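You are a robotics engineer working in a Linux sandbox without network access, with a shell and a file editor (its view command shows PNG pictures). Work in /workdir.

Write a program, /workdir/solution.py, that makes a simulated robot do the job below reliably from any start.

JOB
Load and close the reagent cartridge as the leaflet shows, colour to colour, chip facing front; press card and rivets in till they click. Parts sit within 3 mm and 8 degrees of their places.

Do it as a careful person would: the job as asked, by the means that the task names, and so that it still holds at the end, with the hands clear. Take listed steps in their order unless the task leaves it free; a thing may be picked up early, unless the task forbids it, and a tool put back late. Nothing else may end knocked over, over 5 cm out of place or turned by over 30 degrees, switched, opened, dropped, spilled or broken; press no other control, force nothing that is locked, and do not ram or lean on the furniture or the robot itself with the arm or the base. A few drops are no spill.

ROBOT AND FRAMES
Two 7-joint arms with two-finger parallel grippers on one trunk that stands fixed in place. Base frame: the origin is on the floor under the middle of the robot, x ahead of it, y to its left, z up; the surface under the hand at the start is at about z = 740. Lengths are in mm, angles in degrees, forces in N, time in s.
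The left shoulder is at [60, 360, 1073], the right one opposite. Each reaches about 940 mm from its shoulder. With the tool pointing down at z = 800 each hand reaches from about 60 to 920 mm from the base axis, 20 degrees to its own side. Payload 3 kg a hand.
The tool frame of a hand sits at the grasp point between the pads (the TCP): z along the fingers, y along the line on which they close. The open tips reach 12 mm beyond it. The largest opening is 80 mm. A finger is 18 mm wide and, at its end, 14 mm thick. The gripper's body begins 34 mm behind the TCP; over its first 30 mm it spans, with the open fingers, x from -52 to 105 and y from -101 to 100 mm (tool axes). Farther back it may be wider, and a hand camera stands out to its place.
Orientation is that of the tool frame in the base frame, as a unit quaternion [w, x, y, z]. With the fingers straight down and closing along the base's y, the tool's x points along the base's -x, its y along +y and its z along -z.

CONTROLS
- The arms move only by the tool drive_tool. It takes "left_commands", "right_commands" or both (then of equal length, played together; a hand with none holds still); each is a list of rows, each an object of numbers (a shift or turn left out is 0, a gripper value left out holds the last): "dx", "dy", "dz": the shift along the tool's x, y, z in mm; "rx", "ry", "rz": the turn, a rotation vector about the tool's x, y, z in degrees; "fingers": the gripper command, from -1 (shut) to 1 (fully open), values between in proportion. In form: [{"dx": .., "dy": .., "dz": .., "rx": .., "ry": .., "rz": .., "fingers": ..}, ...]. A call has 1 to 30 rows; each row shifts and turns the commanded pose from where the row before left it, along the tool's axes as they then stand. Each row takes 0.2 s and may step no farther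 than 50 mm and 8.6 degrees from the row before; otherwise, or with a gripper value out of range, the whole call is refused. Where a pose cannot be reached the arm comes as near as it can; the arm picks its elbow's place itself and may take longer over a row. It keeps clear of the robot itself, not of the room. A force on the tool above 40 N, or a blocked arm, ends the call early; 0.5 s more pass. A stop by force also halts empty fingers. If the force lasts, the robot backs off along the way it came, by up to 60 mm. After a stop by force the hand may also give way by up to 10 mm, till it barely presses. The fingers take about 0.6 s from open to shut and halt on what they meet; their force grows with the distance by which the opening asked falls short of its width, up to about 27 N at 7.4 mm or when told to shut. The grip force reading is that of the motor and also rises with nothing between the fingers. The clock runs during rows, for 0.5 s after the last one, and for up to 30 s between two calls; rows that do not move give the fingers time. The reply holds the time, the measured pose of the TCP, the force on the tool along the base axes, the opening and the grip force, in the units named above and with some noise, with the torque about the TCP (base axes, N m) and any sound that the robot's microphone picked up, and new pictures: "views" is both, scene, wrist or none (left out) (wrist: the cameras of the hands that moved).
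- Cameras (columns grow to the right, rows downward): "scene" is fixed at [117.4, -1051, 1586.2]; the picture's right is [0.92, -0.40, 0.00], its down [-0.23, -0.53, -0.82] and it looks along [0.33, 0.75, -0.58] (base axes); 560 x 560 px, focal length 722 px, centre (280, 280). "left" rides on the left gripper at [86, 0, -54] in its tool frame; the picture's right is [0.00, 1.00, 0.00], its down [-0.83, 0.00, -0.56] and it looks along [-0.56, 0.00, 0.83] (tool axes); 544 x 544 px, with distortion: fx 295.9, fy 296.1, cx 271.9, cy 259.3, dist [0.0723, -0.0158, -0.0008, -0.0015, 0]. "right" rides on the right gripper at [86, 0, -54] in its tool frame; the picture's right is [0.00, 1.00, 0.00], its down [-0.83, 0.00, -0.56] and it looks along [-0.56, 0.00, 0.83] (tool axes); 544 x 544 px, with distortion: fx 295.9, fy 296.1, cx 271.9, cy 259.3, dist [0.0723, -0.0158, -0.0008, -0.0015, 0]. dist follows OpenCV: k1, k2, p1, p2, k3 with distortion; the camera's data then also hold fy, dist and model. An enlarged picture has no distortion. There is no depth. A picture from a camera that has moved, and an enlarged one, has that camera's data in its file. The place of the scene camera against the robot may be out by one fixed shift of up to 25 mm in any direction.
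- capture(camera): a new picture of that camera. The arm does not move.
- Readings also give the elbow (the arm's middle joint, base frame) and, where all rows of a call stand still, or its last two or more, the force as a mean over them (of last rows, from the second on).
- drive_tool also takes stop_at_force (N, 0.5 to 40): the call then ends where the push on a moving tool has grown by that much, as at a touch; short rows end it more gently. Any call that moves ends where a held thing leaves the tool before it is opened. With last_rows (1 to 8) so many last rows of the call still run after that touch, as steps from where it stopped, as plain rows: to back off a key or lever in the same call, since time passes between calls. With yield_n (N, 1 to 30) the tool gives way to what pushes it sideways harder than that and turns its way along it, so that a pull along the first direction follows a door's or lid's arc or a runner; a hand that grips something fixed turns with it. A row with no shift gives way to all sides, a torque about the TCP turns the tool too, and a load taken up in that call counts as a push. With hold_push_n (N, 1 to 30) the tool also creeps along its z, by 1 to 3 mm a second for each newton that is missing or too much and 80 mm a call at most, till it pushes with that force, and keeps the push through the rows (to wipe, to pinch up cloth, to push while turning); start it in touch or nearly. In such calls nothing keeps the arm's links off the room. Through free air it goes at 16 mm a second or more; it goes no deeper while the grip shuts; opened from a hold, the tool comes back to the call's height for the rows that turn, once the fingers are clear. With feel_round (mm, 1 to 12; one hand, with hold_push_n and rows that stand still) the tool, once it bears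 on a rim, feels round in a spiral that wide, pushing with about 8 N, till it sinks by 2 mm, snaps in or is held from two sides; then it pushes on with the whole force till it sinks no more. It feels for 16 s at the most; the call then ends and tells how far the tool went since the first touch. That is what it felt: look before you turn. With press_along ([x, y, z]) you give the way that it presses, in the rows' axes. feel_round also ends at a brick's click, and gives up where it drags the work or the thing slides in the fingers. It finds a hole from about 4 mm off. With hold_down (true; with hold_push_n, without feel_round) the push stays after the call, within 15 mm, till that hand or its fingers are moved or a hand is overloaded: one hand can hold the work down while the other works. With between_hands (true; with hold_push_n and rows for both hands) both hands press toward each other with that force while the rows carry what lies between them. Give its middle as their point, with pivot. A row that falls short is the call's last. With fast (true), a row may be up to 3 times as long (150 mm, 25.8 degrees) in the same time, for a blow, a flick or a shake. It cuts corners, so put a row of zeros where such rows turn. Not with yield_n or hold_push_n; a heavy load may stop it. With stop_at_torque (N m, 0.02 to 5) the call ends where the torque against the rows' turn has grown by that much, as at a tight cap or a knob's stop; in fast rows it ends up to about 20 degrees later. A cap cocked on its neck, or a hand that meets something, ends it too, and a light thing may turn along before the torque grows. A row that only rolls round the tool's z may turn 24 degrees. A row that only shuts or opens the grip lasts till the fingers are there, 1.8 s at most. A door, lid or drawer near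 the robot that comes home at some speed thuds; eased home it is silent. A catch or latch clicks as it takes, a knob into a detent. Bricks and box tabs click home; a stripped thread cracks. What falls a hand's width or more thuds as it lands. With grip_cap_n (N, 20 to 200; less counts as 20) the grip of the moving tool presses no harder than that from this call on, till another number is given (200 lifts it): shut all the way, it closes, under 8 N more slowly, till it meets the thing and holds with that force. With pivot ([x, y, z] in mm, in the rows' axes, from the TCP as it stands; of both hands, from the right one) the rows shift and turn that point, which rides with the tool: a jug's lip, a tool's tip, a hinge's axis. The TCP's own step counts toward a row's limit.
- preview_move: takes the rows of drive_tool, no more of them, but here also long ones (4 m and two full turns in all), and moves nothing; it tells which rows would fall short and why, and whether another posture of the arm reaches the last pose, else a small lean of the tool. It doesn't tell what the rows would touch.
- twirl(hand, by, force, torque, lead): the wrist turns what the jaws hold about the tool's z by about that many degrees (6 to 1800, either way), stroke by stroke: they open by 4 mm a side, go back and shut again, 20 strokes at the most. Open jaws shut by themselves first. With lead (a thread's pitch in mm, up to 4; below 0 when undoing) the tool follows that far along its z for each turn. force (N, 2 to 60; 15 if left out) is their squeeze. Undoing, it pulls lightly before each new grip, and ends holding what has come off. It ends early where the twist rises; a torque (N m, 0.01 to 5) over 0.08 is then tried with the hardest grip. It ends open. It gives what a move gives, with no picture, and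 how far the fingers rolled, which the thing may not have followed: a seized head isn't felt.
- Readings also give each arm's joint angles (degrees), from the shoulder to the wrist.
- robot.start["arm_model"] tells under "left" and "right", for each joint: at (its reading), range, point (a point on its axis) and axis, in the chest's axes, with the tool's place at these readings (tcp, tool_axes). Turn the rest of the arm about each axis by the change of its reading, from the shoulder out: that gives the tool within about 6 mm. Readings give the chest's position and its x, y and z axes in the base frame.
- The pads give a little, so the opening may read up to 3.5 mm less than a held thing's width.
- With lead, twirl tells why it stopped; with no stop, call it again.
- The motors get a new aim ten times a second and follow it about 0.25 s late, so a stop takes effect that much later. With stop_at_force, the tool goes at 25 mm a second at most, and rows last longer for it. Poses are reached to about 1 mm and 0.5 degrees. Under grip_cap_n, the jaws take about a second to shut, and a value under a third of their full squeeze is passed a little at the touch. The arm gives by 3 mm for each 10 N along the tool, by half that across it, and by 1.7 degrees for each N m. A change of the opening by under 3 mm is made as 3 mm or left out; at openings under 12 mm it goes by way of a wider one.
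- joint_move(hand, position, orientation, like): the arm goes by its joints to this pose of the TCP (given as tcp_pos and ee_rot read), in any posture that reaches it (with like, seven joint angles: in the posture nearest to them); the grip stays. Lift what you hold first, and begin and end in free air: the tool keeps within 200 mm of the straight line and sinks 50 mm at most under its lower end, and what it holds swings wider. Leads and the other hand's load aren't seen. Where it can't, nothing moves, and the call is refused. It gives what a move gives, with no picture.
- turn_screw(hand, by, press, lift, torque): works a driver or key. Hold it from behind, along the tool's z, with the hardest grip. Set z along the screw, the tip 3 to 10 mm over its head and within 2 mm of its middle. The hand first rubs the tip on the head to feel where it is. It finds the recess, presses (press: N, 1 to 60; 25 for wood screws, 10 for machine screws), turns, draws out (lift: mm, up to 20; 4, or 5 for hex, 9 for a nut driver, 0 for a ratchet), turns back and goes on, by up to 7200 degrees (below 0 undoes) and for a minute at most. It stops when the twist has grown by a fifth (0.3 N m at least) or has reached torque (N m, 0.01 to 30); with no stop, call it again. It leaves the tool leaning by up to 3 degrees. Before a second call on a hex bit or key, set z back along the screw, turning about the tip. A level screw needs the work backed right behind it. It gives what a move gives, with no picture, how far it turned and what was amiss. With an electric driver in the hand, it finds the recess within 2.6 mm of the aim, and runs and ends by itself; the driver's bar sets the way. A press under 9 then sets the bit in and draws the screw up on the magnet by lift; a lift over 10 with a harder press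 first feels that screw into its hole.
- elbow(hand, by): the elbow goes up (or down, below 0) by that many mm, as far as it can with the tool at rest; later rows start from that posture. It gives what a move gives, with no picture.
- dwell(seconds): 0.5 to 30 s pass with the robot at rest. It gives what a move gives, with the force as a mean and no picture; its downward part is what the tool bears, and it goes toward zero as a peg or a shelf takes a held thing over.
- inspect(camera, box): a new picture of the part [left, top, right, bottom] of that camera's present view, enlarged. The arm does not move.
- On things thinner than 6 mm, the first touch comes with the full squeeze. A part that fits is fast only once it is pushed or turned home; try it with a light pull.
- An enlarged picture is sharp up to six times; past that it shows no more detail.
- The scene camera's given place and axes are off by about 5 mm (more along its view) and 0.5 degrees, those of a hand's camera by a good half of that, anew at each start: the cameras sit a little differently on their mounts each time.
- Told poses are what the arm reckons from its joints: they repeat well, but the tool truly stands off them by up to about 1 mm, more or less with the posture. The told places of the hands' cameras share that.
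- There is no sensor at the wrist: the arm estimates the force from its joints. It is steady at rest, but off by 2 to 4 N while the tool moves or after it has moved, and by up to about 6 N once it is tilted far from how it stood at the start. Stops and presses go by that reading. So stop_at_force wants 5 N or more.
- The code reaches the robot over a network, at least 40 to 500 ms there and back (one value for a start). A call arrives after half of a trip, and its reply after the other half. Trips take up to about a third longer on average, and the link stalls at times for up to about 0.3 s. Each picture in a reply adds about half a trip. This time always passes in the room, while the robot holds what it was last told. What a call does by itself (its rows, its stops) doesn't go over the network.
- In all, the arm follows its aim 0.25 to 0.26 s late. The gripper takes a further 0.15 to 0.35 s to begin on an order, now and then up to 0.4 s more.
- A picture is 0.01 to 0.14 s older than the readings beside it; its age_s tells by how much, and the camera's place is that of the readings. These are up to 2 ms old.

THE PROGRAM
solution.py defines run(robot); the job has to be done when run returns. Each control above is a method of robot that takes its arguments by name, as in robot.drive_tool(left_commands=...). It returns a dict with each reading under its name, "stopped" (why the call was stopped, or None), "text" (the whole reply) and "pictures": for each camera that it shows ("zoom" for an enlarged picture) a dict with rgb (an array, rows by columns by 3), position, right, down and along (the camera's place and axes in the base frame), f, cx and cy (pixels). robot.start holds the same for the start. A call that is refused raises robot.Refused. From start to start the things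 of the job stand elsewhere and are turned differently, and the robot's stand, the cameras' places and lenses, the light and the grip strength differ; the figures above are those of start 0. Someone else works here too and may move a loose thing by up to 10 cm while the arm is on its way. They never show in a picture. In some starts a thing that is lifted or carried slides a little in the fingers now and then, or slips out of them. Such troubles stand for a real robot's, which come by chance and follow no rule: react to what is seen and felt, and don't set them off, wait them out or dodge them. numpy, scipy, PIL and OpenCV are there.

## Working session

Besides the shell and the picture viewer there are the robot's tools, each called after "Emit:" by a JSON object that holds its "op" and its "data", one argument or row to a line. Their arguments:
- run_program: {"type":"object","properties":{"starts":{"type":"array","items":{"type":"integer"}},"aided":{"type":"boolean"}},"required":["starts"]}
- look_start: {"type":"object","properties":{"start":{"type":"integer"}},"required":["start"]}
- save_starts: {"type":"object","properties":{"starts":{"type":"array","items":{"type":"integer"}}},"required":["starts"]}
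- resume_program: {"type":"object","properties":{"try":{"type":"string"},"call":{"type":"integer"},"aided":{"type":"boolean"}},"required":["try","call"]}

Start 0 reads:
clock: 0.0
left_tcp_pos: [496.0, 147.7, 1012.2]
left_ee_rot: [0.0, 0.0, 1.0, 0.0]
left_force: [0.0, 0.0, 0.0]
left_wrist_torque: [0.0, 0.0, 0.0]
left_grip_width: 79.9
left_gripper_force: 0.0
left_joint angles: [20.9, -6.5, 5.0, 135.4, 0.7, 51.1, 25.4]
left_elbow: [99.9, 337.1, 1396.1]
right_tcp_pos: [506.9, -322.7, 1013.3]
right_ee_rot: [0.0, 0.0, 1.0, 0.0]
right_force: [0.0, 0.0, 0.0]
right_wrist_torque: [0.0, 0.0, 0.0]
right_grip_width: 79.9
right_gripper_force: 0.1
right_joint angles: [-0.1, -12.7, 4.8, 141.9, 1.4, 50.8, 3.7]
right_elbow: [70.0, -352.9, 1398.9]
chest position: [-0.2, -0.1, 1073.1]
chest axes: [[1.0, 0.0, 0.0], [0.0, 1.0, 0.0], [0.0, 0.0, 1.0]]
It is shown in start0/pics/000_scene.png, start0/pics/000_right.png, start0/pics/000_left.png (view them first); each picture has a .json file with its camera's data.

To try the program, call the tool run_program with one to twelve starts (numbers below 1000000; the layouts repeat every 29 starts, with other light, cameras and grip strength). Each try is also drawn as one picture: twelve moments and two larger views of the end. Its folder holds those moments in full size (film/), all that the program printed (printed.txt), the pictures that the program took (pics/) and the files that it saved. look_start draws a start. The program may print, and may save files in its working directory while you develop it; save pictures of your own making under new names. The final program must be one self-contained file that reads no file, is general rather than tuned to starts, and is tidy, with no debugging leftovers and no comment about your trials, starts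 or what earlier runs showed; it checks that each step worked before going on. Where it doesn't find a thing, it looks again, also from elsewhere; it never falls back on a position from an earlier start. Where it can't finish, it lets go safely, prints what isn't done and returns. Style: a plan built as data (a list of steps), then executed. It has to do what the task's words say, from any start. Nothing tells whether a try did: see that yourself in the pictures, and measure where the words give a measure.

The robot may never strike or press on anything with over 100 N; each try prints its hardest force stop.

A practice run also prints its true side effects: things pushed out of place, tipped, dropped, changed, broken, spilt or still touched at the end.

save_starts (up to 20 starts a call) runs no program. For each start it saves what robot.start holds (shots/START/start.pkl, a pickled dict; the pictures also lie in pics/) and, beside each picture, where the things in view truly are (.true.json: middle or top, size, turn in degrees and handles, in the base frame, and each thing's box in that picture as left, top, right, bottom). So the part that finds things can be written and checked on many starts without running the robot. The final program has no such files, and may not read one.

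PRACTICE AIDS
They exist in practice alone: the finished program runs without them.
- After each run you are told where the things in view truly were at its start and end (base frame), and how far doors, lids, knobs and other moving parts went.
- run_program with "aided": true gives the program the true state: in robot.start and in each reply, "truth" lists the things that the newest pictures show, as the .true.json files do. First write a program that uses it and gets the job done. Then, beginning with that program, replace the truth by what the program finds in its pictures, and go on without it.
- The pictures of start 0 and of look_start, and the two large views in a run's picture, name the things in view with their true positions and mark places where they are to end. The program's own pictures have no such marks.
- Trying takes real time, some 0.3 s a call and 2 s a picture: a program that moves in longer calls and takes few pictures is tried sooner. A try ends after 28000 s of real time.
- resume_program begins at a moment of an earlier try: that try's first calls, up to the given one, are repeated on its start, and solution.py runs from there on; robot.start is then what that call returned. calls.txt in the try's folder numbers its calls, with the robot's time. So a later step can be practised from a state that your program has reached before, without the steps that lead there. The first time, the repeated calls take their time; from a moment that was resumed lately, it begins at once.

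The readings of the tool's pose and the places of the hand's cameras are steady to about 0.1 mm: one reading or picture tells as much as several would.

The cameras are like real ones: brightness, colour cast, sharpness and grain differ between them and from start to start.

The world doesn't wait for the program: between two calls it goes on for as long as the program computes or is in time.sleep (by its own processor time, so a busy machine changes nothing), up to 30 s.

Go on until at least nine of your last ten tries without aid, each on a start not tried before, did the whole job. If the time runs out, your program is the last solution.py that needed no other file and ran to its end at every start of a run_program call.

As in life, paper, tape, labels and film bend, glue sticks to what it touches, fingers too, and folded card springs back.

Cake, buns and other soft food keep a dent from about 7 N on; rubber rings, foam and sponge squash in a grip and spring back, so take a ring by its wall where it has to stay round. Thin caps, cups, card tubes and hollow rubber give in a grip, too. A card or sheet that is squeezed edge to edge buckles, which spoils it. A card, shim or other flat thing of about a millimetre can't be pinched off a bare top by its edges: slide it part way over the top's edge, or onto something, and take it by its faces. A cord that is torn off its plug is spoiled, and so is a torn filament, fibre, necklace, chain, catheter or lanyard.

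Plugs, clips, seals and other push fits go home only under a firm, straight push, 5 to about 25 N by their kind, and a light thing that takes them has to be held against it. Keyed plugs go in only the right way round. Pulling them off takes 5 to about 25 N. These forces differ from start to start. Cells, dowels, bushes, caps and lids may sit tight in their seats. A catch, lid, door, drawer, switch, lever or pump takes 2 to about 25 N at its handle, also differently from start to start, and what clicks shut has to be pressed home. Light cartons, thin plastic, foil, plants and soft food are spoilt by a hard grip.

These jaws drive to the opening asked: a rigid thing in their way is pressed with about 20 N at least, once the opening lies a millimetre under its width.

```bash
cd /workdir; ls -laR . | head -50; cat start0/pics/*.json
```

```text
.:
total 16
drwxr-xr-x  4 agent agent 4096 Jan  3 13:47 .
drwxr-xr-x 22 root  root  4096 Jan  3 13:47 ..
drwxr-xr-x  2 agent agent 4096 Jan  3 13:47 pics
drwxr-xr-x  3 agent agent 4096 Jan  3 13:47 start0

./pics:
total 8
drwxr-xr-x 2 agent agent 4096 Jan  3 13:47 .
drwxr-xr-x 4 agent agent 4096 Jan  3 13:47 ..

./start0:
total 12
drwxr-xr-x 3 agent agent 4096 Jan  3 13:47 .
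drwxr-xr-x 4 agent agent 4096 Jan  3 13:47 ..
drwxr-xr-x 2 agent agent 4096 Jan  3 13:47 pics

./start0/pics:
total 1260
drwxr-xr-x 2 agent agent   4096 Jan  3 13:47 .
drwxr-xr-x 3 agent agent   4096 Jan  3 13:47 ..
-rw-r--r-- 1 agent agent    274 Jan  1  1970 000_left.json
-rw-r--r-- 1 agent agent 392469 Jan  1  1970 000_left.png
-rw-r--r-- 1 agent agent    276 Jan  1  1970 000_right.json
-rw-r--r-- 1 agent agent 406792 Jan  1  1970 000_right.png
-rw-r--r-- 1 agent agent    197 Jan  1  1970 000_scene.json
-rw-r--r-- 1 agent agent 464029 Jan  1  1970 000_scene.png
{"position": [410.6, 146.9, 1067.0], "right": [-0.0018, 1.0, -0.002], "down": [0.8273, 0.0025, 0.5618], "along": [0.5618, -0.0006, -0.8273], "f": 295.9, "cx": 271.9, "cy": 259.3, "fy": 296.1, "dist": [0.0723, -0.0158, -0.0008, -0.0015, 0], "model": "radial", "age_s": 0.026}{"position": [419.8, -324.0, 1068.1], "right": [-0.0018, 1.0, -0.0015], "down": [0.8274, 0.0023, 0.5617], "along": [0.5617, -0.0002, -0.8274], "f": 295.9, "cx": 271.9, "cy": 259.3, "fy": 296.1, "dist": [0.0723, -0.0158, -0.0008, -0.0015, 0], "model": "radial", "age_s": 0.045}{"position": [117.4, -1051.0, 1586.2], "right": [0.9168, -0.3994, 0.0], "down": [-0.231, -0.5302, -0.8158], "along": [0.3259, 0.7479, -0.5783], "f": 722.2, "cx": 280.0, "cy": 280.0, "age_s": 0.025}
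```

View /workdir/start0/pics/000_scene.png

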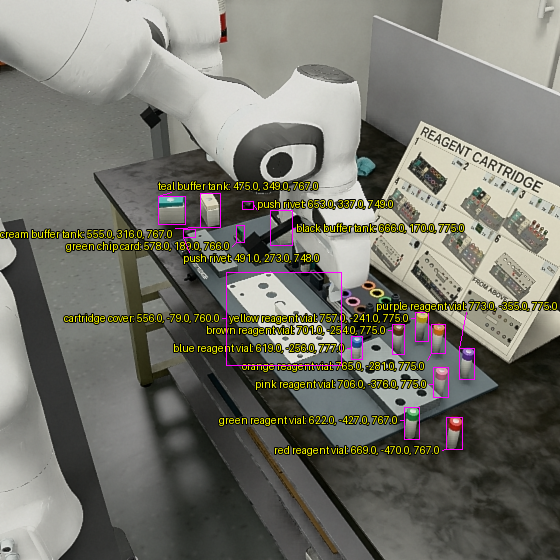

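View /workdir/start0/pics/000_right.png

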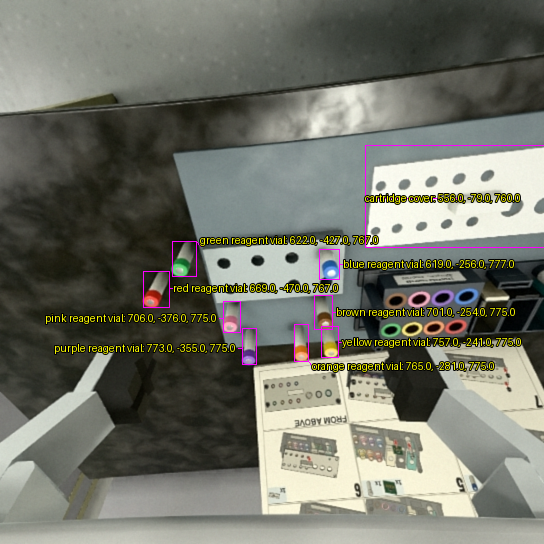

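View /workdir/start0/pics/000_left.png

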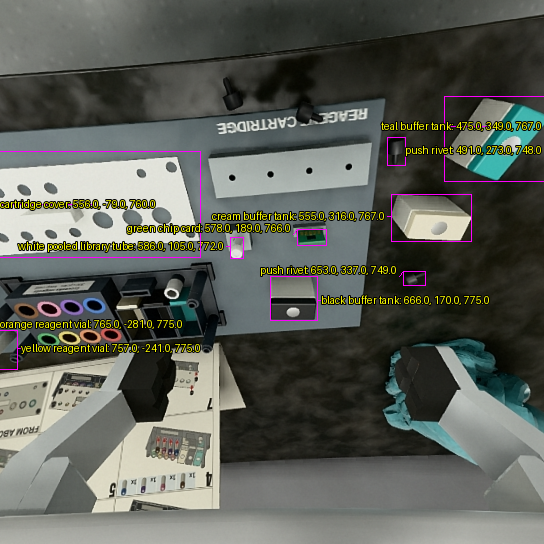

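Emit:
{"op": "save_starts", "data": {
  "starts": [0,1,2,3,4,5,6,7,8,9,10,11,12,13,14,15,16,17,18,19]
}}

```text
shots/0: start.pkl, pics/000_scene.true.json, pics/000_right.true.json, pics/000_left.true.json
shots/1: start.pkl, pics/000_scene.true.json, pics/000_right.true.json, pics/000_left.true.json
shots/2: start.pkl, pics/000_scene.true.json, pics/000_right.true.json, pics/000_left.true.json
shots/3: start.pkl, pics/000_scene.true.json, pics/000_right.true.json, pics/000_left.true.json
shots/4: start.pkl, pics/000_scene.true.json, pics/000_right.true.json, pics/000_left.true.json
shots/5: start.pkl, pics/000_scene.true.json, pics/000_right.true.json, pics/000_left.true.json
shots/6: start.pkl, pics/000_scene.true.json, pics/000_right.true.json, pics/000_left.true.json
shots/7: start.pkl, pics/000_scene.true.json, pics/000_right.true.json, pics/000_left.true.json
shots/8: start.pkl, pics/000_scene.true.json, pics/000_right.true.json, pics/000_left.true.json
shots/9: start.pkl, pics/000_scene.true.json, pics/000_right.true.json, pics/000_left.true.json
shots/10: start.pkl, pics/000_scene.true.json, pics/000_right.true.json, pics/000_left.true.json
shots/11: start.pkl, pics/000_scene.true.json, pics/000_right.true.json, pics/000_left.true.json
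shots/12: start.pkl, pics/000_scene.true.json, pics/000_right.true.json, pics/000_left.true.json
shots/13: start.pkl, pics/000_scene.true.json, pics/000_right.true.json, pics/000_left.true.json
shots/14: start.pkl, pics/000_scene.true.json, pics/000_right.true.json, pics/000_left.true.json
shots/15: start.pkl, pics/000_scene.true.json, pics/000_right.true.json, pics/000_left.true.json
shots/16: start.pkl, pics/000_scene.true.json, pics/000_right.true.json, pics/000_left.true.json
shots/17: start.pkl, pics/000_scene.true.json, pics/000_right.true.json, pics/000_left.true.json
shots/18: start.pkl, pics/000_scene.true.json, pics/000_right.true.json, pics/000_left.true.json
shots/19: start.pkl, pics/000_scene.true.json, pics/000_right.true.json, pics/000_left.true.json
```

```bash
cd /workdir; nproc; free -g; python3 -c "import numpy, scipy, cv2, PIL, sys; print(sys.version, numpy.__version__, scipy.__version__, cv2.__version__, PIL.__version__)"; pip list 2>/dev/null | head -60
```

```text
2
               total        used        free      shared  buff/cache   available
Mem:               3           0           3           0           0           3
Swap:              0           0           0
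3.13.15 (main, Aug  5 2026, 12:25:43) [GCC 15.3.0] 2.3.5 1.16.1 4.12.0 12.3.0
```

```bash
cd /workdir; ls -R shots/0; cat shots/0/pics/000_scene.true.json; echo; cat shots/0/pics/000_left.true.json; echo;  cat shots/0/pics/000_right.true.json; python3 -c "
import pickle
d=pickle.load(open('shots/0/start.pkl','rb'))
for k,v in d.items():
    if k=='pictures':
        for c,p in v.items(): print(c,{a:(b if a!='rgb' else b.shape) for a,b in p.items()})
    else: print(k,':',v)
"
```

```text
shots/0:
pics
start.pkl

shots/0/pics:
000_left.json
000_left.png
000_left.true.json
000_right.json
000_right.png
000_right.true.json
000_scene.json
000_scene.png
000_scene.true.json
{"time_s": 0.0, "things": [{"name": "red reagent vial", "centre": [669.0, -470.0, 767.0], "size": [18.0, 18.0, 55.0], "yaw": 48.0, "tilt": 0, "foot_top_z": [740.0, 795.0], "box": [446, 417, 462, 449]}, {"name": "orange reagent vial", "centre": [765.0, -281.0, 775.0], "size": [18.0, 18.0, 55.0], "yaw": 89.0, "tilt": 0, "foot_top_z": [748.0, 803.0], "box": [431, 324, 445, 353]}, {"name": "yellow reagent vial", "centre": [757.0, -241.0, 775.0], "size": [18.0, 18.0, 55.0], "yaw": -107.0, "tilt": 0, "foot_top_z": [748.0, 803.0], "box": [415, 312, 428, 341]}, {"name": "green reagent vial", "centre": [622.0, -427.0, 767.0], "size": [18.0, 18.0, 55.0], "yaw": 28.0, "tilt": 0, "foot_top_z": [740.0, 795.0], "box": [404, 407, 419, 439]}, {"name": "blue reagent vial", "centre": [619.0, -256.0, 777.0], "size": [18.0, 18.0, 55.0], "yaw": -85.0, "tilt": 0, "foot_top_z": [750.0, 805.0], "box": [351, 336, 362, 359]}, {"name": "purple reagent vial", "centre": [773.0, -355.0, 775.0], "size": [18.0, 18.0, 55.0], "yaw": -177.0, "tilt": 0, "foot_top_z": [748.0, 803.0], "box": [459, 348, 474, 379]}, {"name": "pink reagent vial",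 "centre": [706.0, -376.0, 775.0], "size": [18.0, 18.0, 55.0], "yaw": 171.0, "tilt": 0, "foot_top_z": [748.0, 803.0], "box": [433, 367, 448, 397]}, {"name": "brown reagent vial", "centre": [701.0, -254.0, 775.0], "size": [18.0, 18.0, 55.0], "yaw": -88.0, "tilt": 0, "foot_top_z": [748.0, 803.0], "box": [392, 324, 404, 354]}, {"name": "teal buffer tank", "centre": [475.0, 349.0, 767.0], "size": [28.0, 56.0, 55.0], "yaw": 70.0, "tilt": 0, "foot_top_z": [740.0, 795.0], "box": [158, 196, 185, 224]}, {"name": "black buffer tank", "centre": [666.0, 170.0, 775.0], "size": [28.0, 56.0, 55.0], "yaw": 180.0, "tilt": 0, "foot_top_z": [748.0, 803.0], "box": [270, 210, 292, 245]}, {"name": "cream buffer tank", "centre": [555.0, 316.0, 767.0], "size": [28.0, 56.0, 55.0], "yaw": -3.0, "tilt": 0, "foot_top_z": [740.0, 795.0], "box": [200, 193, 220, 227]}, {"name": "white pooled library tube", "centre": [586.0, 105.0, 772.0], "size": [13.0, 13.0, 45.0], "yaw": -85.0, "tilt": 0, "foot_top_z": [750.0, 795.0]}, {"name": "cartridge cover", "centre": [556.0, -79.0, 760.0], "size": [260.0, 100.0, 24.0], "yaw": -85.0, "tilt": 0, "foot_top_z": [748.0, 772.0], "box": [226, 272, 341, 365]}, {"name": "green chip card", "centre": [578.0, 189.0, 766.0], "size": [30.0, 4.0, 36.0], "yaw": -85.0, "tilt": 0, "foot_top_z": [748.0, 784.0], "box": [236, 225, 244, 242]}, {"name": "push rivet", "centre": [491.0, 273.0, 748.0], "size": [17.0, 17.0, 25.0], "yaw": 101.0, "tilt": 90, "foot_top_z": [737.0, 760.0], "box": [183, 229, 195, 237]}, {"name": "push rivet", "centre": [653.0, 337.0, 749.0], "size": [17.0, 17.0, 25.0], "yaw": 31.0, "tilt": 90, "foot_top_z": [737.0, 760.0], "box": [242, 201, 253, 209]}]}
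{"time_s": 0.0, "things": [{"name": "red reagent vial", "centre": [669.0, -470.0, 767.0], "size": [18.0, 18.0, 55.0], "yaw": 48.0, "tilt": 0, "foot_top_z": [740.0, 795.0]}, {"name": "orange reagent vial", "centre": [765.0, -281.0, 775.0], "size": [18.0, 18.0, 55.0], "yaw": 89.0, "tilt": 0, "foot_top_z": [748.0, 803.0], "box": [-16, 334, -10, 346]}, {"name": "yellow reagent vial", "centre": [757.0, -241.0, 775.0], "size": [18.0, 18.0, 55.0], "yaw": -107.0, "tilt": 0, "foot_top_z": [748.0, 803.0], "box": [-17, 330, 17, 369]}, {"name": "green reagent vial", "centre": [622.0, -427.0, 767.0], "size": [18.0, 18.0, 55.0], "yaw": 28.0, "tilt": 0, "foot_top_z": [740.0, 795.0]}, {"name": "blue reagent vial", "centre": [619.0, -256.0, 777.0], "size": [18.0, 18.0, 55.0], "yaw": -85.0, "tilt": 0, "foot_top_z": [750.0, 805.0]}, {"name": "purple reagent vial", "centre": [773.0, -355.0, 775.0], "size": [18.0, 18.0, 55.0], "yaw": -177.0, "tilt": 0, "foot_top_z": [748.0, 803.0]}, {"name": "pink reagent vial", "centre": [706.0, -376.0, 775.0], "size": [18.0, 18.0, 55.0], "yaw": 171.0, "tilt": 0, "foot_top_z": [748.0, 803.0]}, {"name": "brown reagent vial", "centre": [701.0, -254.0, 775.0], "size": [18.0, 18.0, 55.0], "yaw": -88.0, "tilt": 0, "foot_top_z": [748.0, 803.0]}, {"name": "teal buffer tank", "centre": [475.0, 349.0, 767.0], "size": [28.0, 56.0, 55.0], "yaw": 70.0, "tilt": 0, "foot_top_z": [740.0, 795.0], "box": [444, 96, 550, 181]}, {"name": "black buffer tank", "centre": [666.0, 170.0, 775.0], "size": [28.0, 56.0, 55.0], "yaw": 180.0, "tilt": 0, "foot_top_z": [748.0, 803.0], "box": [270, 276, 317, 320]}, {"name": "cream buffer tank", "centre": [555.0, 316.0, 767.0], "size": [28.0, 56.0, 55.0], "yaw": -3.0, "tilt": 0, "foot_top_z": [740.0, 795.0], "box": [391, 194, 471, 241]}, {"name":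 "white pooled library tube", "centre": [586.0, 105.0, 772.0], "size": [13.0, 13.0, 45.0], "yaw": -85.0, "tilt": 0, "foot_top_z": [750.0, 795.0], "box": [230, 237, 243, 258]}, {"name": "cartridge cover", "centre": [556.0, -79.0, 760.0], "size": [260.0, 100.0, 24.0], "yaw": -85.0, "tilt": 0, "foot_top_z": [748.0, 772.0], "box": [-17, 151, 200, 257]}, {"name": "green chip card", "centre": [578.0, 189.0, 766.0], "size": [30.0, 4.0, 36.0], "yaw": -85.0, "tilt": 0, "foot_top_z": [748.0, 784.0], "box": [297, 229, 326, 245]}, {"name": "push rivet", "centre": [491.0, 273.0, 748.0], "size": [17.0, 17.0, 25.0], "yaw": 101.0, "tilt": 90, "foot_top_z": [737.0, 760.0], "box": [387, 137, 405, 165]}, {"name": "push rivet", "centre": [653.0, 337.0, 749.0], "size": [17.0, 17.0, 25.0], "yaw": 31.0, "tilt": 90, "foot_top_z": [737.0, 760.0], "box": [403, 271, 425, 285]}]}
{"time_s": 0.0, "things": [{"name": "red reagent vial", "centre": [669.0, -470.0, 767.0], "size": [18.0, 18.0, 55.0], "yaw": 48.0, "tilt": 0, "foot_top_z": [740.0, 795.0], "box": [143, 271, 169, 307]}, {"name": "orange reagent vial", "centre": [765.0, -281.0, 775.0], "size": [18.0, 18.0, 55.0], "yaw": 89.0, "tilt": 0, "foot_top_z": [748.0, 803.0], "box": [294, 324, 308, 361]}, {"name": "yellow reagent vial", "centre": [757.0, -241.0, 775.0], "size": [18.0, 18.0, 55.0], "yaw": -107.0, "tilt": 0, "foot_top_z": [748.0, 803.0], "box": [321, 326, 338, 357]}, {"name": "green reagent vial", "centre": [622.0, -427.0, 767.0], "size": [18.0, 18.0, 55.0], "yaw": 28.0, "tilt": 0, "foot_top_z": [740.0, 795.0], "box": [172, 241, 196, 276]}, {"name": "blue reagent vial", "centre": [619.0, -256.0, 777.0], "size": [18.0, 18.0, 55.0], "yaw": -85.0, "tilt": 0, "foot_top_z": [750.0, 805.0], "box": [319, 249, 339, 279]}, {"name": "purple reagent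 vial", "centre": [773.0, -355.0, 775.0], "size": [18.0, 18.0, 55.0], "yaw": -177.0, "tilt": 0, "foot_top_z": [748.0, 803.0], "box": [242, 328, 256, 364]}, {"name": "pink reagent vial", "centre": [706.0, -376.0, 775.0], "size": [18.0, 18.0, 55.0], "yaw": 171.0, "tilt": 0, "foot_top_z": [748.0, 803.0], "box": [223, 301, 240, 332]}, {"name": "brown reagent vial", "centre": [701.0, -254.0, 775.0], "size": [18.0, 18.0, 55.0], "yaw": -88.0, "tilt": 0, "foot_top_z": [748.0, 803.0], "box": [314, 295, 332, 329]}, {"name": "teal buffer tank", "centre": [475.0, 349.0, 767.0], "size": [28.0, 56.0, 55.0], "yaw": 70.0, "tilt": 0, "foot_top_z": [740.0, 795.0]}, {"name": "black buffer tank", "centre": [666.0, 170.0, 775.0], "size": [28.0, 56.0, 55.0], "yaw": 180.0, "tilt": 0, "foot_top_z": [748.0, 803.0]}, {"name": "cream buffer tank", "centre": [555.0, 316.0, 767.0], "size": [28.0, 56.0, 55.0], "yaw": -3.0, "tilt": 0, "foot_top_z": [740.0, 795.0]}, {"name": "white pooled library tube", "centre": [586.0, 105.0, 772.0], "size": [13.0, 13.0, 45.0], "yaw": -85.0, "tilt": 0, "foot_top_z": [750.0, 795.0]}, {"name": "cartridge cover", "centre": [556.0, -79.0, 760.0], "size": [260.0, 100.0, 24.0], "yaw": -85.0, "tilt": 0, "foot_top_z": [748.0, 772.0], "box": [365, 145, 558, 247]}, {"name": "green chip card", "centre": [578.0, 189.0, 766.0], "size": [30.0, 4.0, 36.0], "yaw": -85.0, "tilt": 0, "foot_top_z": [748.0, 784.0]}, {"name": "push rivet", "centre": [491.0, 273.0, 748.0], "size": [17.0, 17.0, 25.0], "yaw": 101.0, "tilt": 90, "foot_top_z": [737.0, 760.0]}, {"name": "push rivet", "centre": [653.0, 337.0, 749.0], "size": [17.0, 17.0, 25.0], "yaw": 31.0, "tilt": 90, "foot_top_z": [737.0, 760.0]}]}stopped : None
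text : clock: 0.0
left_tcp_pos: [496.0, 147.7, 1012.2]
left_ee_rot: [0.0, 0.0, 1.0, 0.0]
left_force: [0.0, 0.0, 0.0]
left_wrist_torque: [0.0, 0.0, 0.0]
left_grip_width: 79.9
left_gripper_force: 0.0
left_joint angles: [20.9, -6.5, 5.0, 135.4, 0.7, 51.1, 25.4]
left_elbow: [99.9, 337.1, 1396.1]
right_tcp_pos: [506.9, -322.7, 1013.3]
right_ee_rot: [0.0, 0.0, 1.0, 0.0]
right_force: [0.0, 0.0, 0.0]
right_wrist_torque: [0.0, 0.0, 0.0]
right_grip_width: 79.9
right_gripper_force: 0.1
right_joint angles: [-0.1, -12.7, 4.8, 141.9, 1.4, 50.8, 3.7]
right_elbow: [70.0, -352.9, 1398.9]
chest position: [-0.2, -0.1, 1073.1]
chest axes: [[1.0, 0.0, 0.0], [0.0, 1.0, 0.0], [0.0, 0.0, 1.0]]
clock : 0.0
left_tcp_pos : [496.0, 147.7, 1012.2]
left_ee_rot : [0.0, 0.0, 1.0, 0.0]
left_force : [0.0, 0.0, 0.0]
left_wrist_torque : [0.0, 0.0, 0.0]
left_grip_width : 79.9
left_gripper_force : 0.0
left_joint angles : [20.9, -6.5, 5.0, 135.4, 0.7, 51.1, 25.4]
left_elbow : [99.9, 337.1, 1396.1]
right_tcp_pos : [506.9, -322.7, 1013.3]
right_ee_rot : [0.0, 0.0, 1.0, 0.0]
right_force : [0.0, 0.0, 0.0]
right_wrist_torque : [0.0, 0.0, 0.0]
right_grip_width : 79.9
right_gripper_force : 0.1
right_joint angles : [-0.1, -12.7, 4.8, 141.9, 1.4, 50.8, 3.7]
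right_elbow : [70.0, -352.9, 1398.9]
chest position : [-0.2, -0.1, 1073.1]
chest axes : [[1.0, 0.0, 0.0], [0.0, 1.0, 0.0], [0.0, 0.0, 1.0]]
scene {'position': array([  117.4, -1051. ,  1586.2]), 'right': array([ 0.9168, -0.3994,  0.    ]), 'down': array([-0.231 , -0.5302, -0.8158]), 'along': array([ 0.3259,  0.7479, -0.5783]), 'f': 722.2, 'cx': 280.0, 'cy': 280.0, 'age_s': 0.025, 'rgb': (560, 560, 3)}
right {'position': array([ 419.8, -324. , 1068.1]), 'right': array([-0.0018,  1.    , -0.0015]), 'down': array([0.8274, 0.0023, 0.5617]), 'along': array([ 5.617e-01, -2.000e-04, -8.274e-01]), 'f': 295.9, 'cx': 271.9, 'cy': 259.3, 'fy': 296.1, 'dist': array([ 0.0723, -0.0158, -0.0008, -0.0015,  0.    ]), 'model': 'radial', 'age_s': 0.045, 'rgb': (544, 544, 3)}
left {'position': array([ 410.6,  146.9, 1067. ]), 'right': array([-0.0018,  1.    , -0.002 ]), 'down': array([0.8273, 0.0025, 0.5618]), 'along': array([ 5.618e-01, -6.000e-04, -8.273e-01]), 'f': 295.9, 'cx': 271.9, 'cy': 259.3, 'fy': 296.1, 'dist': array([ 0.0723, -0.0158, -0.0008, -0.0015,  0.    ]), 'model': 'radial', 'age_s': 0.026, 'rgb': (544, 544, 3)}
arm_model : {'left': {'at': [20.94, -6.49, 4.96, 135.38, 0.74, 51.06, 25.4], 'range': [[-164.0, 164.0], [-99.0, 99.0], [-164.0, 164.0], [6.0, 174.0], [-164.0, 164.0], [-33.0, 179.0], [-209.0, 119.0]], 'point': [[60.0, 360.0, 0.0], [60.0, 360.0, 0.0], [26.7, 372.8, 314.0], [100.4, 336.9, 323.3], [416.6, 185.5, 146.2], [416.6, 185.5, 146.2], [496.1, 147.7, 39.2]], 'axis': [[0.0, 0.0, -1.0], [0.3574, 0.934, 0.0], [0.1055, -0.0404, -0.9936], [0.4362, 0.8998, 0.0098], [-0.7028, 0.3339, 0.6282], [0.4289, 0.9033, -0.0002], [-0.0002, 0.0004, 1.0]], 'slides': [False, False, False, False, False, False, False], 'tcp': [496.1, 147.7, -60.8], 'tool_axes': [[-1.0, 0.0001, -0.0002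], [0.0001, 1.0, -0.0004], [0.0002, -0.0004, -1.0]]}, 'right': {'at': [-0.09, -12.74, 4.8, 141.94, 1.37, 50.79, 3.73], 'range': [[-164.0, 164.0], [-99.0, 99.0], [-164.0, 164.0], [6.0, 174.0], [-164.0, 164.0], [-33.0, 179.0], [-209.0, 119.0]], 'point': [[60.0, -360.0, 0.0], [60.0, -360.0, 0.0], [-9.7, -359.9, 308.2], [70.5, -353.1, 326.4], [419.2, -328.4, 147.3], [419.2, -328.4, 147.3], [507.0, -322.7, 40.3]], 'axis': [[0.0, 0.0, 1.0], [0.0016, 1.0, 0.0], [-0.2206, 0.0003, 0.9754], [-0.0801, 0.9966, -0.0185], [0.7729, 0.0504, -0.6325], [-0.0651, 0.9979, 0.0], [-0.0004, 0.0, -1.0]], 'slides': [False, False, False, False, False, False, False], 'tcp': [506.9, -322.7, -59.7], 'tool_axes': [[-1.0, 0.0, 0.0004], [0.0, 1.0, 0.0], [-0.0004, 0.0, -1.0]]}}
```

Emit:
{"op": "save_starts", "data": {
  "starts": [20,21,22,23,24,25,26,27,28]
}}

```text
shots/20: start.pkl, pics/000_scene.true.json, pics/000_right.true.json, pics/000_left.true.json
shots/21: start.pkl, pics/000_scene.true.json, pics/000_right.true.json, pics/000_left.true.json
shots/22: start.pkl, pics/000_scene.true.json, pics/000_right.true.json, pics/000_left.true.json
shots/23: start.pkl, pics/000_scene.true.json, pics/000_right.true.json, pics/000_left.true.json
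shots/24: start.pkl, pics/000_scene.true.json, pics/000_right.true.json, pics/000_left.true.json
shots/25: start.pkl, pics/000_scene.true.json, pics/000_right.true.json, pics/000_left.true.json
shots/26: start.pkl, pics/000_scene.true.json, pics/000_right.true.json, pics/000_left.true.json
shots/27: start.pkl, pics/000_scene.true.json, pics/000_right.true.json, pics/000_left.true.json
shots/28: start.pkl, pics/000_scene.true.json, pics/000_right.true.json, pics/000_left.true.json
```

```bash
cd /workdir; mkdir -p dev tmp; cat > dev/mont.py <<'E'
import sys, pickle, numpy as np, cv2
def mont(ims, cols, labels=None):
    h=max(i.shape[0] for i in ims); w=max(i.shape[1] for i in ims)
    rows=(len(ims)+cols-1)//cols
    out=np.zeros((rows*h,cols*w,3),np.uint8)
    for k,i in enumerate(ims):
        i=np.ascontiguousarray(i).copy()
        if labels: cv2.putText(i,str(labels[k]),(4,18),0,0.6,(255,255,0),2)
        r,c=divmod(k,cols); out[r*h:r*h+i.shape[0],c*w:c*w+i.shape[1]]=i
    return out
def save(p,im): cv2.imwrite(p,im[...,::-1])
E
python3 -c "
import sys; sys.path.insert(0,'dev')
from mont import *
for a,ss in enumerate([range(0,3),range(3,6),range(6,9)]):
    ims=[];lab=[]
    for s in ss:
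        d=pickle.load(open(f'shots/{s}/start.pkl','rb'))
        for c in ['scene','left','right']:
            im=d[c]['rgb'] if c in d else d['pictures'][c]['rgb']
            ims.append(im if c=='scene' else im[::-1,::-1]); lab.append(f'{s} {c}')
    save(f'tmp/m{a}.png',mont(ims,3,lab))
"
```

```text
(no output)
```

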